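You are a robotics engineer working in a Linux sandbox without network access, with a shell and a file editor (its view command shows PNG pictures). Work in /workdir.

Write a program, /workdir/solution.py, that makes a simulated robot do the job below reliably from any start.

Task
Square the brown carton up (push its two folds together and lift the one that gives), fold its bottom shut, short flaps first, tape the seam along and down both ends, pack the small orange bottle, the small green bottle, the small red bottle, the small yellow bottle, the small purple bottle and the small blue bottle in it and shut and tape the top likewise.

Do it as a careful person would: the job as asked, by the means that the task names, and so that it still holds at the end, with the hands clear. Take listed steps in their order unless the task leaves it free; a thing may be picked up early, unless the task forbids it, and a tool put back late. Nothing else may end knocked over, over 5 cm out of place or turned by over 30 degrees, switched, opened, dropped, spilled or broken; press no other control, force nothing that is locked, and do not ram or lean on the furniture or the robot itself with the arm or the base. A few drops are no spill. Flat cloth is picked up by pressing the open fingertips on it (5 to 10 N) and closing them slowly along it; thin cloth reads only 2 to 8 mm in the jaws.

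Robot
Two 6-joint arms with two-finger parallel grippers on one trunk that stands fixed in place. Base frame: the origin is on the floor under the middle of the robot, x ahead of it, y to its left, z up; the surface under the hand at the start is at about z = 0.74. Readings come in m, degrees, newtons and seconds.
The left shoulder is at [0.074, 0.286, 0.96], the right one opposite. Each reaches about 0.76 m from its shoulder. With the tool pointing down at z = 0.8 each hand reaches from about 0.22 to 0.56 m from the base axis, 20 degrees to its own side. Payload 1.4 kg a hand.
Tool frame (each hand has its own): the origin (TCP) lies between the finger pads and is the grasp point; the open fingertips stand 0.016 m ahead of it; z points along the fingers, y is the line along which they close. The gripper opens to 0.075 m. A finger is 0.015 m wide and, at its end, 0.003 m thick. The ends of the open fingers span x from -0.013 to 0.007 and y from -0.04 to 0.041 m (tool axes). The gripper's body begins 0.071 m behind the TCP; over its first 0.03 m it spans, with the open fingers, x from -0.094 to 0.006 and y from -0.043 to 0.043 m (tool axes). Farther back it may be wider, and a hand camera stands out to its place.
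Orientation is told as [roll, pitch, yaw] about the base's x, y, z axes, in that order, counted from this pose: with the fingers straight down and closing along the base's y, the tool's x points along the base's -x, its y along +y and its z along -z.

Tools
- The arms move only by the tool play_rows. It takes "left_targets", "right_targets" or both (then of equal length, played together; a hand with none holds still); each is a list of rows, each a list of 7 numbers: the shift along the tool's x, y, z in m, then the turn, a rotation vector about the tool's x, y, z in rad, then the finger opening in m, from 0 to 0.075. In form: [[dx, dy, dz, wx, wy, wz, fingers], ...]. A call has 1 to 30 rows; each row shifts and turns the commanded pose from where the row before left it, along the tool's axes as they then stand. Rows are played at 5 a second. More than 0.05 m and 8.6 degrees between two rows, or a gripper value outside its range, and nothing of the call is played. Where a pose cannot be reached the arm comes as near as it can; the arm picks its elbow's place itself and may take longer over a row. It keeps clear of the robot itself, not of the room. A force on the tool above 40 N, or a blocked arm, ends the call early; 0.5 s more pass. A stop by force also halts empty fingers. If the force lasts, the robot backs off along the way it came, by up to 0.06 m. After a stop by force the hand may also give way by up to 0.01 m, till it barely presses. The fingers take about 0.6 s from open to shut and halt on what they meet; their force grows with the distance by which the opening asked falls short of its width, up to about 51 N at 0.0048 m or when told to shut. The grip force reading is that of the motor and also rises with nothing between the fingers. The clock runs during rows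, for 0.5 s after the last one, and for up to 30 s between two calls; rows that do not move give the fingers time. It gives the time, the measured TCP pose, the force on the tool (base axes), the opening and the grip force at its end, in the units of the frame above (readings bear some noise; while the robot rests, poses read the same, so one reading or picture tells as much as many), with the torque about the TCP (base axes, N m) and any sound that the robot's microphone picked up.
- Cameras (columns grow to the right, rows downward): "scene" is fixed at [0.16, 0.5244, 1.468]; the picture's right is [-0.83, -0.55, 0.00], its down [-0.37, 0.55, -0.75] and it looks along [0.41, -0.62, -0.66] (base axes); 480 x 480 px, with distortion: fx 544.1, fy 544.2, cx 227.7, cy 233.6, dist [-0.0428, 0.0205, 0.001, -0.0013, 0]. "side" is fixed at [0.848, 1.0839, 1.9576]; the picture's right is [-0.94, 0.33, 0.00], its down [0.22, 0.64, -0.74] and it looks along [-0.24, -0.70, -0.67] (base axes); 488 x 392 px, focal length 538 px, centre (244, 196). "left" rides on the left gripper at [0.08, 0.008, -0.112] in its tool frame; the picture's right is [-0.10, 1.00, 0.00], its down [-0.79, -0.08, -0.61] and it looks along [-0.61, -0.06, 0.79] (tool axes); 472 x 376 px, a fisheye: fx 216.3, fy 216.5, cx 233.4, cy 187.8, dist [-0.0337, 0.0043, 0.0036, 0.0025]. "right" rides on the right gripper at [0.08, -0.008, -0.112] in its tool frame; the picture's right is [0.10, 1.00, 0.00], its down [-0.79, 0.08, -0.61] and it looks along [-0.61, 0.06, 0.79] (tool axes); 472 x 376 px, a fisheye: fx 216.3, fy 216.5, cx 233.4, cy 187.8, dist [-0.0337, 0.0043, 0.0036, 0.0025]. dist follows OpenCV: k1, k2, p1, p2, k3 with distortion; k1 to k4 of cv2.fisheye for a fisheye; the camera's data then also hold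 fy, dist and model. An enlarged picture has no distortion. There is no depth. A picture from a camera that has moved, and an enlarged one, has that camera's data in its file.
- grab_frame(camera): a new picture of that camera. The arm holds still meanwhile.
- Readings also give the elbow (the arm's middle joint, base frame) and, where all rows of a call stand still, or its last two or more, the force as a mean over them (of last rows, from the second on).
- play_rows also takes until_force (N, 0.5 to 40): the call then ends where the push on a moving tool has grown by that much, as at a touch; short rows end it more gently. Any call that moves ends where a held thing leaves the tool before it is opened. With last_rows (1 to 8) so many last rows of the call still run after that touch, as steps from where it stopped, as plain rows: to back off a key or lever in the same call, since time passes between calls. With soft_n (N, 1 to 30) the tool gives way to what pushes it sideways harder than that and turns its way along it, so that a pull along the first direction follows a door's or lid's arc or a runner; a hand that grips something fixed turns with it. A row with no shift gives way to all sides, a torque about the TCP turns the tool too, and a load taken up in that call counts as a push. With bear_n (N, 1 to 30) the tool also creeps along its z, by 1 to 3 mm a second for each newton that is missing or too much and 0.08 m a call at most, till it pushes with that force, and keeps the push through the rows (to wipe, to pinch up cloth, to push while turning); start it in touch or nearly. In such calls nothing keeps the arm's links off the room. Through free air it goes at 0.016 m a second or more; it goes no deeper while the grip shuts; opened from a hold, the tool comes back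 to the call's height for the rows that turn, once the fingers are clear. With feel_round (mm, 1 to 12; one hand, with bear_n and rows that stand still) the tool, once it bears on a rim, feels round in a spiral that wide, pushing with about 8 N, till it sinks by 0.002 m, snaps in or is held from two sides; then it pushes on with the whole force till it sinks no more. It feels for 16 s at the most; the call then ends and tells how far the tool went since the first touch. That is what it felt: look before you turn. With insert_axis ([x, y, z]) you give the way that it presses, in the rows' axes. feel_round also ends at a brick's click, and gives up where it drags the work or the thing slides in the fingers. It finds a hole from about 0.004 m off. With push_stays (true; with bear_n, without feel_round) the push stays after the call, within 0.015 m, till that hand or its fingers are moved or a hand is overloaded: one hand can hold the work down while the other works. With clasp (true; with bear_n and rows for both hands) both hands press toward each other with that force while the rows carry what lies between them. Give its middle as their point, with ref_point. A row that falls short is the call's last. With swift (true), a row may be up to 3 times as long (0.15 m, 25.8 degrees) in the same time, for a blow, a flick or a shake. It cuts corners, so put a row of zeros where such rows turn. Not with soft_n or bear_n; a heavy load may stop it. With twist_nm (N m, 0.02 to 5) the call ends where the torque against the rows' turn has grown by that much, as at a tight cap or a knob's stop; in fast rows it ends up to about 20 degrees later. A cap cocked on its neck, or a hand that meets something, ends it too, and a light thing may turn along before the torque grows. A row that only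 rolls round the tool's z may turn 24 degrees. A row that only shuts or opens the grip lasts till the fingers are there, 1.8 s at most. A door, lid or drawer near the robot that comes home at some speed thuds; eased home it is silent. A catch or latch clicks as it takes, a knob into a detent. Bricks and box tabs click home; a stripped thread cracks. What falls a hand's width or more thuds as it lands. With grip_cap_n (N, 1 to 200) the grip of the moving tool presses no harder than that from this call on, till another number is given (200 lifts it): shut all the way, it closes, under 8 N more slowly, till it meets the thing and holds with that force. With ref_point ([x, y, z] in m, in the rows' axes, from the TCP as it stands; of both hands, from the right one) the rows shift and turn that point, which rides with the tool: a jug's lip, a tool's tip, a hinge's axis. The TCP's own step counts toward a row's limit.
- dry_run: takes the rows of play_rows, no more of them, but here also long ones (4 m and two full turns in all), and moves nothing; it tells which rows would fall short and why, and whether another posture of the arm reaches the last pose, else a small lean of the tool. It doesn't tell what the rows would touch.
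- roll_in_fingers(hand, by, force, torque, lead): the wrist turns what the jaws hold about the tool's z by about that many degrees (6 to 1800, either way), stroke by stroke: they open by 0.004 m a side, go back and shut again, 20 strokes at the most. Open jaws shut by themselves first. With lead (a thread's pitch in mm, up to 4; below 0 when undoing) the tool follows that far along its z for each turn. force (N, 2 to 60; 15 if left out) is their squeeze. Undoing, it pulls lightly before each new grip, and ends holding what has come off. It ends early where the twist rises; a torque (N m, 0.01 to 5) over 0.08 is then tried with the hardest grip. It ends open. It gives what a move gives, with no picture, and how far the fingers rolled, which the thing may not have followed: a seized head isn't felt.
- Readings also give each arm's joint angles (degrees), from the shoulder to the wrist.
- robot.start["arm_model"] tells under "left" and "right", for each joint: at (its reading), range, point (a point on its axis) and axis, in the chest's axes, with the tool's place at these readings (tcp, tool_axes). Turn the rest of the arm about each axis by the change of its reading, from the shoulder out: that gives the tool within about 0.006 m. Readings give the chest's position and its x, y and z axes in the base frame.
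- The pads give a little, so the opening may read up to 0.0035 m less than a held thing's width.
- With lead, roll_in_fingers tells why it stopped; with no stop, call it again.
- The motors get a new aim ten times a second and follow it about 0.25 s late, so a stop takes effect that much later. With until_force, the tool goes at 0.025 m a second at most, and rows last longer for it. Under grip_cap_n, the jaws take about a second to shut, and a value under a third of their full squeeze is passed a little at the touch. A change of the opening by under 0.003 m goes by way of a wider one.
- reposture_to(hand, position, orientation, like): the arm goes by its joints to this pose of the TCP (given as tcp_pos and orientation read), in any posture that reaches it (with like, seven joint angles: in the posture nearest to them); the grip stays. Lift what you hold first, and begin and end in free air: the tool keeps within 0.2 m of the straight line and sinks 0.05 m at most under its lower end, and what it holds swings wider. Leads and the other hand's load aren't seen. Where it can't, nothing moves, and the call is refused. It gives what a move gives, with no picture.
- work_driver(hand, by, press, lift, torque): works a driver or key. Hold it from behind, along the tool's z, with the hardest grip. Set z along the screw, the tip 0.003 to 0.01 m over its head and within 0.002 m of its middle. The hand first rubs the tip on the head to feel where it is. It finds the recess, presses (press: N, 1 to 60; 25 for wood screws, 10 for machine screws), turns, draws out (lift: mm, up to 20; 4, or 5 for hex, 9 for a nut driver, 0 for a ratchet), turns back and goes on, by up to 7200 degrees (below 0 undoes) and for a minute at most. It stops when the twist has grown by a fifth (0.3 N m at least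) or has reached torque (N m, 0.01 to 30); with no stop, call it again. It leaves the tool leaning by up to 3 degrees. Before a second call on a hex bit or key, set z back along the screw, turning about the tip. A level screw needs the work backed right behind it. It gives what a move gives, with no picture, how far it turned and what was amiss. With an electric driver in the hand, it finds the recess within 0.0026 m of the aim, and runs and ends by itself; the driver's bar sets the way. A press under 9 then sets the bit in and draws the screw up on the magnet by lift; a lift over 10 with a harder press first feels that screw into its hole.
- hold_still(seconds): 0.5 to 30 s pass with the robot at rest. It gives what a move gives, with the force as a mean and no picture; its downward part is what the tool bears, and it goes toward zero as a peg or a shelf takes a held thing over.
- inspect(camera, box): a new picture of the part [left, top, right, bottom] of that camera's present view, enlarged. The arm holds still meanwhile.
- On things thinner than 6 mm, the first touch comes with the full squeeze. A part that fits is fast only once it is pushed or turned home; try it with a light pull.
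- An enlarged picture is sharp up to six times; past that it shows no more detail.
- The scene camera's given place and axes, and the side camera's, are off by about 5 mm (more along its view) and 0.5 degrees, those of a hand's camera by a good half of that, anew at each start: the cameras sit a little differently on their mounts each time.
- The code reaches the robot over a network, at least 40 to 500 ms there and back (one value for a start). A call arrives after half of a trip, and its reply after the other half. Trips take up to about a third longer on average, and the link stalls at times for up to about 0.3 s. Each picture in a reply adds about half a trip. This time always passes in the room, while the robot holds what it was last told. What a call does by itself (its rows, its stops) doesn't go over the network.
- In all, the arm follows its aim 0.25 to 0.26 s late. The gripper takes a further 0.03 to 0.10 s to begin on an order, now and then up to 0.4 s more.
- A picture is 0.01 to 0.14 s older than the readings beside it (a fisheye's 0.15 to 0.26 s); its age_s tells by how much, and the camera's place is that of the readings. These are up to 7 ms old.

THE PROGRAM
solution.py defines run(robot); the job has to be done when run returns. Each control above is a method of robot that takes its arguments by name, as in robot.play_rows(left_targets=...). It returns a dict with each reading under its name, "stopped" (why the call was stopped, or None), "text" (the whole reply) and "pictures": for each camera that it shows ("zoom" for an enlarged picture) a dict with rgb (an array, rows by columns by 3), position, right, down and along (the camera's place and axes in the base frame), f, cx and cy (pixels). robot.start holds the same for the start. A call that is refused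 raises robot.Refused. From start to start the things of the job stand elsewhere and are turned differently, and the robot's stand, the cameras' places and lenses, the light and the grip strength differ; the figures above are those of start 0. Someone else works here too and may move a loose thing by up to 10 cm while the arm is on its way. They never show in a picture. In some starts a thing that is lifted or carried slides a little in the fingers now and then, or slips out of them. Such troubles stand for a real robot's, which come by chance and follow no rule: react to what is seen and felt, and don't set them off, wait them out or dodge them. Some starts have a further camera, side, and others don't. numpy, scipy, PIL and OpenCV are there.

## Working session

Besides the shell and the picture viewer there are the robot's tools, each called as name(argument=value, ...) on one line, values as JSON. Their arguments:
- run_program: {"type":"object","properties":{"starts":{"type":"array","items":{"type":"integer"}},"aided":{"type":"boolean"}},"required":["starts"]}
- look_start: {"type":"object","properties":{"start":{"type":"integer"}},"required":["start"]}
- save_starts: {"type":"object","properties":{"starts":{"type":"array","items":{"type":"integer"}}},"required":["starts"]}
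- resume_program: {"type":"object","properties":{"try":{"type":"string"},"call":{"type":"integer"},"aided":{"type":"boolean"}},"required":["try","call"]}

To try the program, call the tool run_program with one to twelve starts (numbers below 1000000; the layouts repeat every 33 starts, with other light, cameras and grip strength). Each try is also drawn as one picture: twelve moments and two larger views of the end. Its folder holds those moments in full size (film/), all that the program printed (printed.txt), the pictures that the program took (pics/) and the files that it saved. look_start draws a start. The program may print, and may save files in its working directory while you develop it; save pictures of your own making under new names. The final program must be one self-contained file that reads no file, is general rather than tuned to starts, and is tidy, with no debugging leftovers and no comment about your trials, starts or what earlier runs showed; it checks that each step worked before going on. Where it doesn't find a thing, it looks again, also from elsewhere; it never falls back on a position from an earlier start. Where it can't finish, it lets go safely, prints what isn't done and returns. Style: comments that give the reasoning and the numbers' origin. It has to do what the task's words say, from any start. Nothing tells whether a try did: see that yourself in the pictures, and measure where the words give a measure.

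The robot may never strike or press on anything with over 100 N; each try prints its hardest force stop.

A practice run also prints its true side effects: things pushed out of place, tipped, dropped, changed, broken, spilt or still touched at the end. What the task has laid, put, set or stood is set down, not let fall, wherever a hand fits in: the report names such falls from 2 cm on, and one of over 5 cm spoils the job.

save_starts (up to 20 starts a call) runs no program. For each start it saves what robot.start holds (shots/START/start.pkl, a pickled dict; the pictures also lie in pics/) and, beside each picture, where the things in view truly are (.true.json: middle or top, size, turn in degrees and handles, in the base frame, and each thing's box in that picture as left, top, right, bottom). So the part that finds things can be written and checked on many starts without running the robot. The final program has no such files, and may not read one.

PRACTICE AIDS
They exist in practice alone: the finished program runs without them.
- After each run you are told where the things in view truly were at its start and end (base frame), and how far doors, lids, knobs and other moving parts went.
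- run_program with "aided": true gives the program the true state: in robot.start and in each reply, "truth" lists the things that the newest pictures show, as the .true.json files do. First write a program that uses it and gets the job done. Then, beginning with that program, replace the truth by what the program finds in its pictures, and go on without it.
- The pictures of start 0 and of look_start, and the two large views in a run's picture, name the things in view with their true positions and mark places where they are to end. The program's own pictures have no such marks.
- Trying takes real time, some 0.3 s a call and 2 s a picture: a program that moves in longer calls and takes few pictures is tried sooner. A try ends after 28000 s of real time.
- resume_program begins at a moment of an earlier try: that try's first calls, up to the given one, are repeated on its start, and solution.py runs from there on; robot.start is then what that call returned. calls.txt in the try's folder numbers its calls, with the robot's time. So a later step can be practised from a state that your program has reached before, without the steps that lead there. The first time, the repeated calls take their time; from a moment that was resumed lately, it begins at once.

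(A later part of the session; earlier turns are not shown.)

```bash
cd /workdir; sed -n 944,1006p final_067.py; echo ...; sed -n 1101,1170p final_067.py; echo ...; sed -n 1250,1299p final_067.py; echo ...; sed -n 1338,1520p final_067.py
```

```text
def check(ok, otherwise):
    if not ok:
        raise Trouble(otherwise)


def reach(hand, p):
    return np.hypot(p[0] - 0.06, p[1] - 0.3 * SIDE[hand])


def aimed(hand, p, lean, turn=0.0):
    return at(p, reaching(hand, p, lean, turn))


def backed(T, by):
    return T @ pose(-by * Z)


def rests(eye):
    """At rest the left arm hides as little of the carton as it can from the scene camera at eye, and the right hand overlooks the bottles."""
    sight = np.linspace(eye, apply(pose(vec(0.43, 0.01, 0), rot(Z, 25)), grid(np.linspace(-0.12, 0.12, 7), (-0.08, 0, 0.08), (0.76, 0.86, 0.92))), 120)

    def hidden(T):
        centres, radii = body("left", T, OPEN)
        return (np.linalg.norm(sight[:, :, None] - centres, axis=3) < 0.85 * radii).any((0, 2)).mean()

    left = {r + a / 1000: aimed("left", vec(0.06 + r * cosd(a), 0.3 + r * sind(a), 0.98), 15)
            for r, a in ((0.27, 68), (0.27, 77), (0.27, 85), (0.27, 100), (0.27, 115), (0.44, 85))}
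    return {"left": left[min(left, key=lambda way: way + hidden(left[way]))], "right": aimed("right", vec(0.29, -0.38, 0.98), 12, 25)}


def rest(A, *hands):
    for hand in hands:
        A.travel(hand, A.rests[hand], OPEN)


def peer(A, hand, p, normal):
    """Brings a hand's camera to where it sees p ahead of its fingers, from 0.22 m and from the side that normal points to."""
    free, chance, best = A.freedom(hand, OPEN), np.random.default_rng(0), (-9, ik(hand, A.goal[hand]))
    for _ in range(2500):
        q = best[1] + chance.normal(size=6) * chance.choice((2, 6, 20))
        T = fk(hand, q)
        d = apply(T, EYE) - p
        x, y, z = -unit(d) @ T[:3, :3]
        merit = min(unit(d) @ normal, 0.65) + 3 * min(0.15 - abs(x + 0.17), 0.55 - abs(y), z, 0) - 2 * abs(np.linalg.norm(d) - 0.22)
        if merit > best[0] and T[2, 3] > TABLE + 0.14 and free(T).min() > 0.035:
            best = merit, q
    A.travel(hand, fk(hand, best[1]), OPEN)


def overlook(A, S, hand, y, lean=20, ahead=0.0):
    """Holds the hand's camera over the table. It looks 37 degrees ahead of the fingers, so only an upright hand sees the near edge."""
    T, free = at(vec(min(S.edge + 0.08, 0.4) + 0.002 * lean + ahead, y, 0.94), tool(lean, 0, 100 * (y - 0.3 * SIDE[hand]))), A.freedom(hand, OPEN)
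    places = [shifted(T, d) for d in grid((0, -ahead / 2, -ahead), SIDE[hand] * vec(0, 0.06, 0.12), (0, 0.04, 0.08))]
    A.travel(hand, max(places, key=lambda T: min(free(T).min(), 0.02)), OPEN)


def lookouts(A, S, hand, ys):
    """Yields the cameras to look with: the scene camera and the hand's, again and again from other places."""
    yield from (hand, "scene")
    for place in [*zip(ys, (3, 30, 30, 3)), *S.chance.uniform((min(ys), 5, 0.04), (max(ys), 25, 0.16), (4, 3))]:
        overlook(A, S, hand, *place)
        yield from (hand, "scene")

...
def survey(A, S):
    """Finds the table's edge, the flat carton, the tape gun and the six bottles."""
    A.rests = rests(np.asarray(S.picture("scene")["position"]))
    for hand in HANDS:
        # These two pictures only serve to find the camera's place on the hand.
        S.picture(hand)
        rest(A, hand)
        S.picture(hand)
    S.edge = table_edge(S.view("scene"))
    find_flat(A, S)
    overlook(A, S, "left", 0.27)
    S.edge = table_edge(S.look(*CAMERAS, angles=np.zeros(5))["scene"])
    find_gun(A, S)
    find_bottles(A, S)


def work_place(S):
    """The rim's level pose while the carton stands: well on the table, and where both wrists keep 15 degrees from their limits."""
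    return blend(pose(vec(0.415, 0.02, 0), rot(Z, -155)), pose(vec(0.47, -0.014, 0), rot(Z, -158)), ramp(S.edge, 0.32, 0.4))


def pressing(hand, p):
    """A fingertip on p, as upright as the reach allows."""
    return aimed(hand, p, np.interp(reach(hand, p), (0.42, 0.62), (10, 35)))


def drags(S):
    """The ways on which the flat carton's middle is dragged to lie before the robot, bottom flaps toward it, 50 degrees at a time."""
    start, beside = flat(S) @ pose(WIDE * X), S.gun[1, 3] - 0.085
    end, turn = vec(max(0.48, S.edge + 0.145), np.clip(beside - 0.14, -0.015, 0.075), TABLE), wrap(-88 - yaw_of(start))
    if abs(turn) < 10 and np.abs(end - start[:3, 3]).max() < 0.022:
        return []
    way, count = [], 1 + int(abs(turn) / 50)
    for s in np.linspace(0, 1, 12 * count + 1):
        M = pose(start[:3, 3] + s * (end - start[:3, 3]), rot(Z, yaw_of(start) + s * turn))
        # Its corners swing out as it turns, and have to pass the gun.
        over = apply(M, grid((-0.135, 0.135), (-0.118, 0.118), 0))[:, 1].max() - beside
        way.append(shifted(M, -np.clip(over, 0, 0.2 * min(s, 1 - s)) * Y))
    return [way[12 * k:12 * k + 13] for k in range(count)]


def dragging(hand, way):
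    spot = way[len(way) // 2][1, :3] * SIDE[hand] * 0.085 + 0.01 * Z
    return [pressing(hand, apply(M, spot)) for M in way]


def lay_ready(A, S):
    """Drags the flat carton under two fingertips to where both hands can work on it."""
    for _ in range(6):
        if not drags(S):
            return
        for hand in HANDS:
            A.travel(hand, shifted(dragging(hand, drags(S)[0])[0], 0.05 * Z), 0)
        S.look(*HANDS, angles=np.zeros(5))
        for way in drags(S)[:1]:
            poses = {hand: dragging(hand, way) for hand in HANDS}
            A.both(*(shifted(poses[hand][0], 0.02 * Z) for hand in HANDS), speed=0.08)
            A.both(*(poses[hand][0] for hand in HANDS), (-5 * Z, -5 * Z), speed=0.015)
            # The pads grip the card twice as well as the card grips the table, which holds back with half the push.
            A.play({hand: [(b, 0, 2.5 * unit(apply(b, TIP) - apply(a, TIP) + 1e-6) - 5 * Z) for a, b in zip(p, p[1:])] for hand, p in poses.items()})
            A.ease_off(*HANDS)
            A.both(*(shifted(A.goal[hand], 0.06 * Z) for hand in HANDS), speed=0.08)
            S.rim = way[-1] @ inv(way[0]) @ S.rim
            S.look(*CAMERAS, shift=2.5, turn=12, angles=np.zeros(5))
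    raise Trouble("the flat carton does not come along")


# The point of the tool that goes to the middle of a bottle's cap: the fingertips then reach just past the cap.
CAP_GRIP = vec(0, 0, 0.009)

...
def busy(S):
    """Balls that cover what the carton and the right hand sweep below the height of the caps."""
    balls = [(apply(work_place(S), [vec(0, 0.05, TABLE)]), [0.158])]
    if lies_flat(S):
        ways = drags(S)
        last = ways[-1][-1] if ways else flat(S) @ pose(WIDE * X)
        sheet = grid(np.linspace(-0.135, 0.135, 8), np.linspace(-0.118, 0.118, 7), 0.05)
        grip = grid(np.linspace(0.05, 0.25, 6), np.linspace(-0.19, -0.07, 4), 0.05)
        balls += [(P, np.zeros(len(P))) for P in [apply(last, grip)] + [apply(M, sheet) for M in sum(ways, [last])]]
        balls += [body("right", T) for way in ways for T in dragging("right", way)[::3]]
    return [np.concatenate(part) for part in zip(*balls)]


def spare(swept, p):
    """How far a bottle at p is from being in the way, or too far off to be gripped from above."""
    return min(room(swept, [bottle_solid(p)]), 0.565 - reach("right", p))


def free_spot(A, S, holds, turns, wide, for_good=False):
    """The best pose on the table for a bottle that needs so wide a gap to the others, and that the tool has to hold in each of holds."""
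    swept, carton, free, origin = busy(S), S.solids(), A.freedom("right", 0.06), A.tip("right")

    def merit(P):
        foot = P[:3, 3]
        aside = np.clip(spare(swept, foot) - 0.015, -1 if for_good else 0.01, 0.025)
        least = min(aside, room((foot[None], wide - ROUND), carton), *(np.linalg.norm(level(cap - foot)) - wide for cap in S.bottles.values()))
        rooms = [(free(shifted(P @ hold, 0.025 * Z)) * vec(1, 1, 1, 0.5)).min() for hold in holds] if least > 0 else [least - 1]
        return min(least, *rooms) - 0.02 * np.linalg.norm(foot - origin)

    feet = grid(S.edge + np.arange(0.05, 0.33, 0.015), np.arange(-0.42, 0, 0.015), TABLE)
    best = max((pose(p, rot(Z, bearing("right", p) + turn - atan2d(*holds[0][1::-1, 2]))) for p in feet for turn in turns), key=merit)
    return best


def make_room(A, S):
    """Stands those bottles aside that are in the way."""
    swept = busy(S)
    for _ in range(9):
        amiss = [colour for colour, cap in S.bottles.items() if spare(swept, cap) < (0.022 if lies_flat(S) and colour not in S.moved else 0.004)]
        if not amiss:
            return
        colour = min(amiss, key=lambda c: reach("right", S.bottles[c]))
        hold = take_bottle(A, S, colour, dict.fromkeys((20, 30, 40, 50, 60), 0.02))
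        P = free_spot(A, S, [hold], (0, 30, -30), 0.055, for_good=True)
        stand_bottle(A, S, colour, P[:3, 3], P @ hold)
        S.moved.append(colour)
        if colour not in S.bottles:
            find_bottles(A, S)
    raise Trouble("there is no room for the bottles")

...
        A.move("right", hover(A.goal["right"]), speed=0.05)
        S.fallen[colour] = laid @ inv(grip)


def sweep_flap(A, S):
    """One stroke of the left fingertip, which takes the flap by its edge and over the top while the right one pins the carton."""
    def scoop(p):
        return at(p, flat(S)[:3, :3] @ rot(X, 28) @ rot(Y, -15) @ DOWN)

    def places(up):
        angle = -S.angles[RIGHT]
        before = vec(0.125, -HIGH / 2 - FLAP * cosd(angle) - 0.016, max(FLAP * sind(angle) - 0.008, 0.003 + up))
        # The pinning hand leans toward the flap no more than its reach needs, or its camera would be in the flap's way.
        pins = [flat(S) @ at(vec(0.128, 0.014, 0.01), rot(X, lean) @ rot(Y, 34) @ axes(-Z, x=-Y)) for lean in range(2, 30, 2)]
        return scoop(apply(flat(S), before)), shifted(max(pins, key=lambda T: min(margin("right", T), 14)), up * Z)

    def stroke(angles, shares):
        # The push points 25 degrees inside the arc, which keeps the fingertip from going over the edge.
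        pushes = [s * LONG_CREASE / FLAP / cosd(25) * (cosd(a) * away + sind(a) * Z) for a, s in zip(np.minimum(1.5 * angles, 65 - angles), shares)]
        A.play({"left": [(scoop(hinge + FLAP * (sind(a) * Z - cosd(a) * away) + slide * min(a / 20, 1) * Z), 0, f) for a, f in zip(angles, pushes)],
                "right": [(A.goal["right"], 0, -np.interp(a, (30, 60), (12, 9.5)) * Z - 0.6 * level(f)) for a, f in zip(angles, pushes)]})
        # A fingertip that has gone over the edge runs ahead by 6 mm for each newton of its push.
        return A.miss("left") @ away > -0.018

    for hand, T in zip(HANDS, places(0.04)):
        A.travel(hand, T, 0)
    S.look(*HANDS, angles=(0, 0, 0, S.angles[RIGHT] / 8, 0))
    angle, away = max(-S.angles[RIGHT], 0), flat(S)[:3, 1]
    A.both(*places(0.02), speed=0.06)
    for hand in HANDS:
        A.settle(hand, 0.003)
    if angle < 18:
        # That flap overhangs the short one under it by 4 mm, so a fingertip that stands on the table catches it alone.
        A.both(*places(0), (-2 * Z, -6 * Z), speed=0.02)
        # A leaning finger jams when it is pushed along the table, so the carton is brought to the finger.
        A.move("right", shifted(A.goal["right"], -0.03 * away), push=-4 * Z - 3 * away, speed=0.03)
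        A.both(scoop(A.tip("left")), shifted(A.goal["right"], -A.miss("right")), (4 * away, -12 * Z - away), speed=0.03)
        # The edge first slides down the finger's smooth side to its rubber tip.
        hinge, slide, angle = A.tip("left") + FLAP * away, 0.008, 0
    else:
        A.both(*places(0), (NONE, -11 * Z), speed=0.012)
        hinge, slide = apply(flat(S), vec(0.125, -HIGH / 2, -0.008)), 0
    S.rim, S.angles[RIGHT] = shifted(S.rim, ((hinge - S.rim[:3, 3]) @ away + 0.004) * away), -angle
    S.maybe = [(S.rim, np.where(np.arange(9) == RIGHT, -a, S.angles)) for a in (0, 30, 55)]
    if all(stroke(angles, np.clip(0.5 + (angles - angle) / 8, 0, 1)) for angles in np.linspace(angle, 118, 60).reshape(3, -1)):
        S.angles[RIGHT] = -55
        A.robot.hold_still(seconds=6)
        stroke(np.linspace(110, 55, 8), np.linspace(0.8, 0, 8))
    else:
        A.ease_off("left")
        A.move("left", shifted(A.goal["left"], (TABLE + 0.06 - A.tip("left")[2]) * Z), speed=0.08)
    A.move("left", shifted(A.goal["left"], 0.025 * Z - 0.04 * away), speed=0.08)
    A.ease_off("right")
    A.move("right", shifted(A.goal["right"], 0.07 * Z), speed=0.08)
    S.look(*HANDS, angles=(0, 0, 0, 12, 0))


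def raise_flap(A, S):
    """Bends the upper long bottom flap up, to have a handle on the flat carton. Below 50 degrees no hand can grip it."""
    for _ in range(5):
        if S.angles[RIGHT] < -50:
            return
        sweep_flap(A, S)
    raise Trouble("the flap does not come up")


def flap_grip(angle):
    """The right hand's grip on the raised flap of the flat carton, seen from the middle of that flap's crease."""
    return pose(0.047 * X, rot(X, angle)) @ at(vec(0, CARD / 2, 0.028), rot(Y, 38) @ axes(-Z, x=X))


def crease(square, side):
    """The middle of a long flap's crease, seen from the rim."""
    return pose(side * WIDE * vec(cosd(square), sind(square), 0))


def pinch(A, S, hand, grip, opening, **doubt):
    """Goes along the fingers to a flap and grips it. grip() gives the tool's pose from what is known of the carton."""
    for _ in range(4):
        guess = grip()
        A.travel(hand, backed(guess, 0.02 + opening), opening)
        S.look("scene", hand, **doubt)
        if gap(grip(), guess)[0] < 0.03:
            A.move(hand, backed(grip(), 0.04), speed=0.08)
            A.settle(hand, 0.003)
            A.move(hand, grip(), speed=0.06)
            A.settle(hand, 0.003)
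            if 0.001 < A.fingers(hand, 0) < 0.005:
                return
            A.fingers(hand, opening)
            A.move(hand, backed(grip(), 0.05), speed=0.08)
    raise Trouble("the %s hand has missed the flap" % hand)


def pinch_raised(A, S):
    pinch(A, S, "right", lambda: S.rim @ crease(S.angles[0], 1) @ flap_grip(S.angles[RIGHT]), 0.04, angles=(S.angles[0] / 15, 0, 0, 8, 0))


def pinch_other(A, S):
    """Between the short flaps a strip of the other long flap, 0.05 m wide, stands free even while the carton is flat."""
    grip = at(vec(0.047, -CARD / 2, 0.033), rot(Y, 36) @ axes(-Z, x=X))
    pinch(A, S, "left", lambda: S.rim @ crease(S.angles[0], -1) @ grip, 0.04, shift=0.9, turn=4, angles=(1, 0, 0, 5, 0), lift=0.8, held=True)


def stand_up(A, S):
    """Stands the flat carton up by its raised flap, bottom end up, and takes the opposite flap with the left hand."""
    rest(A, "left")
    pinch_raised(A, S)
    start, lying, W, poses = flat(S) @ pose(WIDE * X), (S.rim, S.angles), work_place(S), [A.goal["right"]]
    for s in np.linspace(0, 1, 12):
        middle = start[:3, 3] + s * (W[:3, 3] + vec(0.025, 0.045, 0) - start[:3, 3])
        middle[2] = TABLE + 0.015 + (HIGH / 2 + FLAP) * sind(90 * s)
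        S.rim = pose(middle, rot(Z, yaw_of(start) + s * wrap(-160 - yaw_of(start))) @ rot(X, 90 - 90 * s)) @ pose(HIGH / 2 * Z)
        poses.append(S.rim @ inv(lying[0]) @ poses[0])
    S.rim = shifted(S.rim, -0.01 * Z)
    try:
        A.move("right", poses, speed=0.1, spin=25)
        A.move("right", shifted(poses[-1], -0.01 * Z), speed=0.04)
        A.settle("right")
        pinch_other(A, S)
        check(A.width("right") > 0.001, "the flap has slipped from the right hand")
    except Trouble:
        # A flat carton does not stand by itself, so it is laid down again.
        A.fingers("left", 0.04)
        rest(A, "left")
        if A.width("right") > 0.001:
            A.move("right", poses[np.argmin([gap(T, A.goal["right"])[1] for T in poses])::-1], speed=0.08, spin=25)
        S.rim, S.angles = lying
        raise


def open_walls(A, S):
    """Draws the long walls apart by the gripped flaps. Held 45 degrees past square for 20 s, the folds spring back to square."""
    rim, end, (first, raised) = S.rim, shifted(work_place(S), (TABLE + HIGH + FLAP + 0.005) * Z), S.angles[[0, RIGHT]]
    grips = {hand: inv(rim @ crease(first, -SIDE[hand])) @ A.goal[hand] for hand in HANDS}

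    def draw(squares, rims, force):
        S.rim, S.angles[0] = end, min(0.7 * squares.max(), 90)
        A.play({hand: [(K @ crease(a, -SIDE[hand]) @ grips[hand], 0, -SIDE[hand] * force * min(1, a / 15) * K[:3, :3] @ vec(-sind(a), cosd(a), 0))
                       for a, K in zip(squares, rims)] for hand in HANDS})

    for shares in np.linspace(0.015, 1, 36).reshape(3, -1):
        draw(np.interp(shares, (0, 1), (first, 135)), [blend(rim, end, min(1.5 * s, 1)) for s in shares], 5)
    A.robot.hold_still(seconds=20)
    draw(np.linspace(130, 90, 10), [end] * 10, 0)
    A.both(*(shifted(A.goal[hand], -0.005 * Z) for hand in HANDS), (-Z, -Z), speed=0.03)
    A.fingers("left", 0.04)
    A.move("left", backed(A.goal["left"], 0.06))
    S.look("scene", "left", held=True)
    A.travel("left", shifted(A.goal["left"], 0.15 * Y))
    # The raised flap is bent back 15 degrees past straight.
    hinge, T = S.rim @ crease(S.angles[0], 1), A.goal["right"]
    A.move("right", [turned(T, hinge[:3, 3], hinge[:3, 0], a) for a in np.linspace(0, 15 - raised, 10)], push=-3 * Z)
    S.angles[RIGHT] = -5
    A.move("right", turned(T, hinge[:3, 3], hinge[:3, 0], -raised))
    A.fingers("right", 0.05)
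    A.move("right", backed(A.goal["right"], 0.06))


def square_up(A, S):
    """Opens the flat carton into a square tube that stands bottom end up."""
    if lies_flat(S):
        make_room(A, S)
        lay_ready(A, S)
        raise_flap(A, S)
        stand_up(A, S)
    elif abs(S.angles[0] - 90) < 7 and S.angles[RIGHT] > -20:
        return
    else:
        pinch_raised(A, S)
        stood, S.rim = S.rim, shifted(work_place(S), S.rim[2, 3] * Z)
        A.move("right", S.rim @ inv(stood) @ A.goal["right"], speed=0.05, spin=20)
        pinch_other(A, S)
    open_walls(A, S)
    S.look("scene", "right")
    check(abs(S.angles[0] - 90) < 10, "the carton has not stayed square")


# The gun as balls, and the two grips on its handle. Only the second leaves the wrist room for the whole stroke.
GUN_BALLS = np.array([(*p, 0.031) for p in ROLL + ring(0.027, n=6)] + [(0.1, -0.025, 0, 0.028)] +
                     [(0.138, -0.045, z, 0.016) for z in (-0.014, 0.014)] + [(x, -0.018, 0, 0.017) for x in (-0.05, -0.08, -0.11, -0.14)])
CARRY_GRIP = at(vec(-0.052, -0.018, -0.018), rot(Y, -25) @ DOWN)
WORK_GRIP = at(vec(-0.047, -0.018, -0.018), rot(Z, 180) @ DOWN)
```

```bash
cd /workdir; grep -n "LONG, \|WIDE =\|CARD =\|LONG_CREASE\|^LEFT\|RIGHT" final_067.py | head -8; sed -n '/^def panels/,/^def /p' final_067.py; sed -n 822,942p final_067.py; sed -n 1008,1040p final_067.py
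```

```text
563:LONG, WIDE, HIGH, FLAP, CARD = 0.08, 0.055, 0.125, 0.055, 0.0035
565:SHORT_CREASE, LONG_CREASE = 0.19, 0.27
567:NEAR, FAR, RIGHT, LEFT = 1, 2, 3, 4
568:OUT = {NEAR: X, FAR: -X, RIGHT: Y, LEFT: -Y}
578:        half, drop = (WIDE, CARD) if k < 2 else (LONG, 0.0)
1348:        angle = -S.angles[RIGHT]
1356:        pushes = [s * LONG_CREASE / FLAP / cosd(25) * (cosd(a) * away + sind(a) * Z) for a, s in zip(np.minimum(1.5 * angles, 65 - angles), shares)]
1364:    S.look(*HANDS, angles=(0, 0, 0, S.angles[RIGHT] / 8, 0))
def panels(square=90.0, upper=(0, 0, 0, 0), lower=(0, 0, 0, 0)):
    """The carton's 12 panels as (pose, half sizes), seen from the middle of its upper rim.

    x runs along the seam. square is the angle between the walls; the flaps go in the order +x, -x, +y, -y.
    """
    across, out = vec(cosd(square), sind(square), 0), []
    for k, (middle, along) in enumerate(((LONG * X, across), (-LONG * X, -across), (WIDE * across, -X), (-WIDE * across, X))):
        half, drop = (WIDE, CARD) if k < 2 else (LONG, 0.0)
        wall = pose(middle - HIGH / 2 * Z, axes(Z, x=along))
        out.append((wall @ pose(-CARD / 2 * Y), vec(half, CARD / 2, HIGH / 2 - drop)))
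        for s, fold in ((1, upper[k]), (-1, lower[k])):
            hinge = wall @ pose(s * (HIGH / 2 - drop) * Z, rot(X, -s * fold))
            out.append((hinge @ pose(vec(0, -CARD / 2, s * FLAP / 2)), vec(half - CARD, CARD / 2, FLAP / 2)))
    return out


def placed(T, solids):
class Sight:
    """Keeps track of the things on the table, and of how far the three cameras are from where they are said to be."""

    def __init__(self, arms):
        self.arms, arms.things = arms, self.things
        self.edge, self.gun, self.gun_home = None, None, None
        self.failures, self.chance = 0, np.random.default_rng(0)
        self.bottles, self.fallen, self.moved, self.packed, self.taken = {}, {}, [], {}, {}
        # The carton: its upper rim's pose, the angles of its walls and its eight flaps, and other states that it may be in after a failure.
        self.rim, self.angles, self.maybe = None, np.zeros(9), []
        self.scene_off, self.mounts, self.casts = np.zeros(6), {hand: {} for hand in HANDS}, {name: [] for name in CAMERAS}
        # The scene camera is off by about 0.5 cm and 0.5 degrees, and each joint by 1.5 degrees.
        self.doubt = np.diag(np.r_[np.full(6, 0.6), np.full(12, 1.5)] ** 2)

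    def solids(self, change=np.zeros(15)):
        a = self.angles + change[6:]
        return placed(nudged(self.rim, change), panels(a[0], a[1:5], a[5:]))

    def things(self):
        """All that stands in an arm's way."""
        things = [bottle_solid(p) for p in self.bottles.values()] + [(shifted(M, ROUND * Z), vec(TALL / 2, ROUND, ROUND)) for M in self.fallen.values()]
        home = self.gun if self.gun_home is None else self.gun_home
        if self.edge is not None:
            # The instruction card leans back from 0.4 m behind the table's edge.
            things.append((pose(vec(self.edge + 0.45, 0, TABLE + 0.11), rot(Y, 20)), vec(0.01, 0.22, 0.125)))
        if home is not None:
            # The job's part of the table ends with the tape gun. Further left lie other things, such as folded shirts.
            things.append((pose(vec(self.edge + 0.33, home[1, 3] + 0.425, TABLE)), vec(0.3, 0.3, 0.05)))
        return things + ([] if self.gun is None else gun_solids(self.gun)) + ([] if self.rim is None else self.solids())

    def corrected(self, name, cam, change=np.zeros(6)):
        if name in HANDS:
            q = ik(name, self.arms.read(name))
            M = fk(name, q + change) @ inv(fk(name, q - self.arms.off[name]))
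        else:
            M = nudged(pose(cam["position"]), self.scene_off + change) @ pose(-np.asarray(cam["position"]))
        return dict(cam, position=apply(M, cam["position"]), **{k: M[:3, :3] @ cam[k] for k in ("right", "down", "along")})

    def picture(self, name):
        """A new picture, in which what the arms hide is marked as not clear."""
        cam = sorted_out(self.arms.robot.grab_frame(camera=name)["pictures"][name], self.casts[name])
        if name in HANDS:
            T, errors = self.arms.reading(name), self.mounts[name]
            # Something dark behind a finger spoils that measure, so it is the median over all the places that the hand has looked from.
            if self.arms.width(name) > OPEN - 0.0006:
                errors[tuple(np.round(T[:3, 3] / 0.03))] = mount_error(cam, T)
            cam["position"] = cam["position"] + T[:3, :3] @ np.median(list(errors.values()) or [NONE], axis=0)
        for hand in set(HANDS) - {name}:
            for p, r in zip(*body(hand, self.arms.read(hand))):
                depth = (p - cam["position"]) @ cam["along"]
                if r > 0.035 and depth > 0.08:
                    cv2.circle(cam["clear"], project(cam, p).clip(-9999, 9999).astype(int), int(0.036 * cam["f"] / np.linalg.norm(p - cam["position"])), 0, -1)
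        return cam

    def view(self, name):
        return self.corrected(name, self.picture(name))

    def seat(self):
        """Sets the carton's model down on the table."""
        low = min(T[2, 3] - np.abs(T[2, :3]) @ half for T, half in self.solids())
        self.rim = shifted(self.rim, (TABLE - low) * Z)

    def find(self, cam):
        """Moves the carton, in its present shape, to where it best covers the card in a picture."""
        P = edge_points(self.solids())[::7]
        middle = (P.min(0) + P.max(0)) / 2
        marks = [("card", middle * Z + size * (P - middle), weight) for size, weight in ((0.93, 1), (1.2, -0.5))]
        self.rim = match([cam], marks, (self.edge, -0.3, -90), (self.edge + 0.38, 0.4, 90))[0] @ shifted(self.rim, -level(middle))

    def fit(self, views, prior, reaches):
        """Fits the carton's edges and the cameras' errors to pictures: the share of its outline found, the changes, their weights."""
        x = np.zeros(33)
        for reach in reaches:
            solids = self.solids(x[:15])
            P = edge_points(solids)
            moved = [edge_points(self.solids(x[:15] + 0.05 * k)) for k in np.eye(15)]
            H, g, counts = prior.copy(), -prior @ x, []
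            for name, view in views.items():
                own = slice(15 + 6 * CAMERAS.index(name), 21 + 6 * CAMERAS.index(name))
                cam = self.corrected(name, view, x[own])
                i, normal, offset, weight, seen = edge_offsets(cam, solids, reach)
                q, J = project(cam, P[i]), np.zeros((33, len(i)))
                J[:15] = [((project(cam, M[i]) - q) * normal).sum(1) / 0.05 for M in moved]
                J[own] = [((project(self.corrected(name, view, x[own] + 0.05 * k), P[i]) - q) * normal).sum(1) / 0.05 for k in np.eye(6)]
                counts.append(((weight[seen] > 0.4).sum(), seen.sum() + 5))
                weight = weight / (1 + reach) ** 2
                H, g = H + J * weight @ J.T, g + J * weight @ offset
            x = x + np.linalg.solve(H, g)
        found, expected = np.transpose(counts)
        return (found.sum() / expected.sum() + max(found / expected)) / 2, x, H, self.rim, self.angles

    def look(self, *names, shift=1.5, turn=6.0, angles=(4, 4, 4, 4, 4), lift=0.0, held=False):
        """Fits the carton to new pictures. The numbers say how far it may be from the last estimate (cm, degrees)."""
        if not lift:
            self.seat()
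        views = {n: self.picture(n) for n in names}
        prior = np.diag(np.r_[shift, shift, lift, 5 * lift, 5 * lift, turn, angles, np.zeros(22)] ** 2 + 1e-6)
        # An arm's error changes with its posture and with the play in its joints.
        drift = np.r_[np.zeros(6), np.tile(vec(0.3, 0.3, 0.3, 0.8, 0.8, 0.8), 2)] * np.repeat([n in names for n in CAMERAS], 6)
        prior[15:, 15:] = self.doubt + np.diag(drift ** 2)
        prior, guesses, best = np.linalg.inv(prior), [(self.rim, self.angles)] + self.maybe, (-1,)
        # A fit that begins 14 pixels wide may be drawn off by the drawings on the instruction card, so a poor one is begun again at 5.
        # If still little of its outline is where it should be, a loose carton is searched for all over the table.
        for name, first, poor in [(None, 0, 0.6), (None, 3, 0.75)] + [(name, 0, 0.6) for name in names if not held]:
            for self.rim, self.angles in guesses if best[0] < poor else ():
                if name:
                    self.find(self.corrected(name, views[name]))
                other = self.fit(views, prior, (14, 10, 7, 5, 3.5, 2.5, 1.8, 1.3)[first:])
                best = other if other[0] > best[0] + (0.1 if name or first else 0.03) else best
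        share, x, H, self.rim, self.angles = best
        # The hand that holds the carton tells its place better than a poor fit does.
        if held and share < 0.55:
            return {}
        if share < 0.3:
            raise Trouble("the carton is not to be seen as it should be")
        self.rim, self.angles, self.maybe = nudged(self.rim, x), self.angles + x[6:15], []
        self.scene_off, self.doubt = self.scene_off + x[15:21], np.linalg.inv(H)[15:, 15:]
        for h, change in zip(HANDS, x[21:].reshape(2, 6)):
            self.arms.correct(h, self.arms.off[h] + change)
        return {name: self.corrected(name, view) for name, view in views.items()}

def flat(S):
    """Where the flat carton lies: on the table under the middle of its lower long wall, x toward the farther fold."""
    return S.rim @ inv(FLAT)


def lies_flat(S):
    return S.angles[0] < 45 and S.rim[2, 2] < 0.5


def slotted(S, cam, x):
    """How plainly a picture shows dark slots between the flat carton's upper flaps, at x."""
    P = grid(x + np.linspace(-0.01, 0.01, 21), np.outer((-1, 1), np.linspace(0.07, 0.108, 8)).ravel(), 0.009)
    light, card = (sample(cam[k], project(cam, apply(flat(S), P)).reshape(21, -1, 2)) for k in ("light", "card"))
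    shown = card.mean(0) > 0.6
    across = light @ shown / (shown.sum() + 2)
    return np.median(across) - across.min()


def find_flat(A, S):
    for hand, y in (("right", -0.15), ("left", 0.15), ("right", -0.05)):
        overlook(A, S, hand, y)
        S.rim, S.angles = pose(TABLE * Z, rot(Z, -90)) @ FLAT, np.r_[2, np.zeros(8)]
        # The outline is nearly the same a quarter turn on, and quite the same half a turn on. The slots lie 0.11 m from one fold only.
        for name in (hand, "scene"):
            S.find(S.view(name))
            S.maybe += [(turned(S.rim, apply(flat(S), WIDE * X), Z, a), S.angles) for a in (0, 90)]
        with contextlib.suppress(Trouble):
            if sum(slotted(S, cam, 0.082) - slotted(S, cam, 0.028) for cam in S.look("scene", hand, shift=2, angles=np.zeros(5)).values()) > 0:
                S.rim = turned(S.rim, apply(flat(S), WIDE * X), Z, 180)
            return
        rest(A, hand)
    raise Trouble("the carton is not to be seen")
```

```bash
cd /workdir; ls src/old; ls runs | grep "^00\|^01" | tr '\n' ' '; for r in 006 007 008 009 010 011 013; do for d in runs/${r}_*; do echo "--- $d"; (cat $d/out.txt 2>/dev/null || cat $d/printed.txt) | cut -c1-200 | tail -9; break; done; done; cat tools/mm tools/mk; cat tools/off.py | head -20
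```

```text
base.py
dbg.py
e1.py
e10.py
e11.py
e12.py
e13.py
e14.py
e15.py
e2.py
e3.py
e4.py
e5.py
e6.py
e7.py
e8.py
e9.py
geo.py
gun.py
see.py
003_start3 004_start3 005_start0 005_start1 005_start2 005_start3 005_start4 005_start5 006_start5 007_start104 007_start38 007_start5 007_start71 008_start104 008_start38 008_start5 008_start71 009_start38 009_start5 010_start10 010_start8 011_start104 011_start38 011_start5 011_start71 012_start104 012_start38 012_start5 012_start71 013_start104 013_start38 013_start5 013_start71 014_start104 014_start38 014_start5 014_start71 015_start104 016_start104 017_start26 018_start26 019_start26 --- runs/006_start5
a135 t=41 | l e(3 41 -0; 7 0 4) F(-0.8 1.6 3.8) w0.0 | r e(0 0 0; 0 0 0) F(0.6 -0.7 0.1) w0.0 | C [0.498, 0.157, 0.76] y-78 t14 bB0 bT0 bw178 fB-0 fT-0 lB0 lT0 lw2
      > stops so far: 1
      > stopped in row 9 (right hand): the arm was blocked (hand on something outside); the commanded pose is now the measured one
!! 44.3 stopped in row 9 (right hand): the arm was blocked (hand on something outside); the commanded pose is now the measured one []
released t=44 | l e(5 57 0; 10 -0 5) F(-1.1 1.8 4.6) w0.0 | r e(0 0 0; 0 0 0) F(0.1 0.1 0.8) w0.0 | C [0.487, 0.168, 0.743] y-89 t1 bB0 bT0 bw178 fB-0 fT-0 lB0 lT0 lw2
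      > stops so far: 2
      > stopped in row 9 (right hand): the arm was blocked (hand on something outside); the commanded pose is now the measured one
 t=50 | l e(5 57 0; 10 -0 5) F(-0.5 0.5 0.8) w0.0 | r e(0 -0 0; -0 0 -0) F(-0.1 -0.3 -0.1) w0.0 | C [0.487, 0.169, 0.742] y-89 t0 bB0 bT0 bw178 fB-0 fT-0 lB0 lT0 lw2
      > stops so far: 2
--- runs/007_start104
      > stops so far: 5, the hardest at 40 N
      > stopped in row 20 (left hand): the arm was blocked (hand on something outside); the commanded pose is now the measured one
    [-0.0714 -0.0118  0.0003] [ 0.1894 -0.0077  0.0091]
!! 35.6 stopped in row 20 (left hand): the arm was blocked (hand on something outside); the commanded pose is now the measured one ['left hand out of reach, approached as far as the arm can: row 19 (r
F36 t=36 | l e(0 0 0; 0 0 0) F(0.6 4.6 -1.1) w0.0 | r e(0 0 0; 0 0 0) F(1.4 -4.6 -0.2) w0.0 | C [0.474, 0.102, 0.743] y-89 t1 bB0 bT0 bw178 fB0 lB0 lT0 lw2 rw2
      > left hand out of reach, approached as far as the arm can: row 19 (row 19: the arm would meet the other arm; short by 0.006 m and 1.0 degrees)
      > stops so far: 6, the hardest at 40 N
      > stopped in row 20 (left hand): the arm was blocked (hand on something outside); the commanded pose is now the measured one
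    [-0.0655 -0.0165  0.0006] [ 0.1932 -0.0133  0.013 ]
--- runs/008_start104
F3 t=10 | l e(-7 32 2; 5 2 1) F(-3.3 8.8 10.1) w0.0 | r e(-1 -4 5; -1 -0 0) F(-0.2 -0.2 1.0) w0.0 | C [0.481, 0.117, 0.742] y-89 t0 lw2
F10 t=11 | l e(-1 46 -6; 10 0 3) F(-0.9 8.7 0.3) w0.0 | r e(5 -32 -16; -6 1 -4) F(-1.5 -8.3 0.4) w0.0 | C [0.484, 0.116, 0.742] y-89 t0 lw2
F15 t=14 | l e(2 69 -15; 14 0 5) F(-1.7 12.5 2.1) w0.0 | r e(13 -49 -27; -10 1 -7) F(-0.1 -12.7 0.5) w0.0 | C [0.484, 0.116, 0.742] y-89 t0 lw2
F19 t=15 | l e(6 87 -23; 18 -0 7) F(-2.4 16.9 1.3) w0.0 | r e(19 -60 -35; -12 0 -9) F(-0.8 -17.2 0.3) w0.0 | C [0.484, 0.116, 0.742] y-89 t0 lw2
F23 t=16 | l e(11 104 -32; 22 -1 8) F(-1.8 20.7 1.3) w0.0 | r e(27 -72 -44; -15 0 -12) F(-0.3 -20.5 0.9) w0.0 | C [0.484, 0.116, 0.742] y-89 t0 lw2
F27 t=18 | l e(17 120 -41; 26 -1 10) F(-2.8 24.5 1.8) w0.0 | r e(35 -83 -53; -17 -0 -14) F(-1.0 -24.2 1.2) w0.0 | C [0.484, 0.116, 0.742] y-89 t0 lw2
F31 t=19 | l e(23 135 -51; 29 -2 12) F(-1.1 27.1 2.7) w0.0 | r e(44 -93 -62; -20 -1 -17) F(-1.2 -27.1 1.7) w0.0 | C [0.484, 0.115, 0.742] y-89 t0 lw2
!! 20.4 stopped in row 3 (left hand): the arm was blocked; the commanded pose is now the measured one []
F35 t=20 | l e(0 0 0; 0 0 0) F(-0.2 5.3 0.3) w0.0 | r e(0 0 0; 0 0 0) F(0.8 -4.2 0.3) w0.0 | C [0.484, 0.115, 0.742] y-89 t0 lw2
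--- runs/009_start38
30 12 t=13 | l e(3 -1 9; 1 -1 0) F(-0.8 -0.9 0.9) w0.0 | r e(1 4 5; 3 -1 1) F(-1.7 -0.8 0.1) w0.0 | C [0.482, 0.124, 0.742] y-89 t0 lw2
22 12 t=14 | l e(-4 -1 2; -2 1 -1) F(-0.3 0.6 0.2) w0.0 | r e(-2 0 2; 1 -0 1) F(-1.9 -0.4 0.8) w0.0 | C [0.482, 0.124, 0.742] y-89 t0 lw2
40 12 t=15 | l e(3 3 1; 3 -0 1) F(0.2 0.6 0.2) w0.0 | r e(-2 0 2; 1 -0 1) F(-1.2 -0.4 0.4) w0.0 | C [0.482, 0.124, 0.742] y-89 t0 lw2
40 22 t=16 | l e(3 -0 5; 1 -1 0) F(0.0 -0.8 0.2) w0.0 | r e(-2 -4 -14; -2 2 -1) F(2.1 0.5 -0.2) w0.0 | C [0.482, 0.124, 0.742] y-89 t0 lw2
40 35 t=17 | l e(3 -0 5; 1 -1 0) F(-0.5 -0.3 0.5) w0.0 | r e(-3 -4 -17; -4 2 -1) F(3.1 0.5 -0.1) w0.0 | C [0.482, 0.124, 0.742] y-89 t0 lw2
30 35 t=18 | l e(-6 -1 -9; -1 2 -1) F(0.0 0.1 -0.1) w0.0 | r e(-2 -1 -13; -2 2 -1) F(1.7 0.1 -0.5) w0.0 | C [0.482, 0.124, 0.742] y-89 t0 lw2
22 35 t=19 | l e(-10 -1 -9; -2 2 -1) F(0.5 -1.0 0.2) w0.0 | r e(-2 -1 -13; -2 2 -1) F(2.2 0.5 -1.0) w0.0 | C [0.482, 0.124, 0.742] y-89 t0 lw2
14 35 t=20 | l e(-10 -0 -13; -2 2 -1) F(0.1 -0.2 -0.4) w0.0 | r e(-2 -1 -13; -2 2 -1) F(1.9 0.7 -0.9) w0.0 | C [0.482, 0.124, 0.742] y-89 t0 lw2
14 12 t=21 | l e(-9 2 -14; -0 2 -1) F(0.4 -0.7 -0.8) w0.0 | r e(0 6 8; 4 -1 2) F(-2.2 0.6 -1.3) w0.0 | C [0.482, 0.124, 0.742] y-89 t0 lw2
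--- runs/010_start10
--- runs/011_start104
 lift #20 | l e(-2 -11 -2; -1 0 -1) F(-0.9 19.5 0.3) w0.0 | r e(3 13 12; 3 -1 1) F(-0.4 -19.2 1.7) w6.1 | C [0.481, 0.114, 0.747] y-88 t4 lw2
w0.01 F4 #23 | l e(1 -6 -1; 0 -0 -1) F(0.8 3.8 0.8) w0.0 | r e(1 6 1; 2 -0 0) F(0.4 -4.5 4.8) w9.9 | C [0.481, 0.115, 0.742] y-88 t0 lw2
w0.01 F14 #24 | l e(1 -9 -0; -0 -0 -1) F(1.4 11.9 3.2) w0.0 | r e(1 10 2; 2 -0 1) F(0.5 -10.6 -0.2) w9.1 | C [0.481, 0.115, 0.742] y-88 t0 lw2
w0.01 F22 #25 | l e(0 -11 0; -0 -0 -1) F(0.5 19.5 2.5) w0.0 | r e(0 12 3; 2 -0 1) F(0.4 -18.3 2.4) w8.7 | C [0.481, 0.115, 0.742] y-88 t0 lw2
 lift #28 | l e(0 -11 0; -0 -0 -1) F(0.4 21.1 1.8) w0.0 | r e(3 14 13; 3 -1 1) F(1.1 -20.3 1.3) w8.7 | C [0.482, 0.115, 0.748] y-88 t4 lw2
w0.013 F4 #31 | l e(-0 -7 -2; 0 -0 -1) F(0.3 2.8 1.0) w0.0 | r e(-0 6 1; 0 -0 1) F(-1.5 -2.4 2.3) w12.9 | C [0.482, 0.114, 0.742] y-88 t0 lw2
w0.013 F14 #32 | l e(-0 -10 -1; -0 -0 -1) F(0.5 11.1 2.0) w0.0 | r e(-1 10 3; 1 -0 0) F(0.2 -9.8 3.1) w12.5 | C [0.482, 0.114, 0.742] y-88 t0 lw2
w0.013 F22 #33 | l e(-1 -16 2; -2 -0 -1) F(-0.7 17.4 1.7) w0.0 | r e(-2 18 7; 3 -0 1) F(-0.5 -17.0 4.7) w14.1 | C [0.482, 0.109, 0.743] y-88 t1 lw2
 lift #36 | l e(-2 -16 2; -2 0 -1) F(0.8 18.0 -0.3) w0.0 | r e(-0 19 10; 3 -1 1) F(0.7 -17.4 -1.0) w14.4 | C [0.482, 0.109, 0.746] y-87 t1 lw3
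--- runs/013_start104
#!/bin/bash
# mm a b : two mocks side by side (SKIP=1 jumps over the squaring)
cd /workdir/tools; for n in "$@"; do python3 mock.py $n > /tmp/m$n 2>&1 & done; wait; for n in "$@"; do cat /tmp/m$n; done
#!/bin/bash
# mk file... : concatenate src files into solution.py
cd /workdir/src; cat "$@" > ../solution.py; python3 -m py_compile ../solution.py
"""offline: the program's names with a stand-in robot"""
import os,sys,pickle
sys.path.insert(0,'/workdir/tools')
from mock import Robot
os.chdir('/tmp'); exec(compile(open('/workdir/solution.py').read(),'solution.py','exec'))
MOCK=True
A=Arms(Robot(3)); S=Sight(A); S.edge=.3; S.angles[0]=90
def place(edge,z): S.edge=edge; S.rim=shifted(work_place(S),z*Z)
def cmd(h,T,f): A.goal[h]=T; A.lead[h]=np.zeros(6); A.twist=0; return A.command(h,T,f)
def search(f,x,step,n=1500,seed=0):
    """maximise min(f(x))"""
    r=np.random.default_rng(seed); x=np.array(x,float); g=lambda v:-np.log(np.exp(-np.array(v).clip(-200,200)/2).sum()); b=g(f(x))
    for i in range(n):
        y=x+r.normal(size=len(x))*step*r.choice([.1,.3,1])*(r.random(len(x))<.4); v=g(f(y))
        if v>b: x,b=y,v
    print(x.round(3),np.round(f(x))); return x
```

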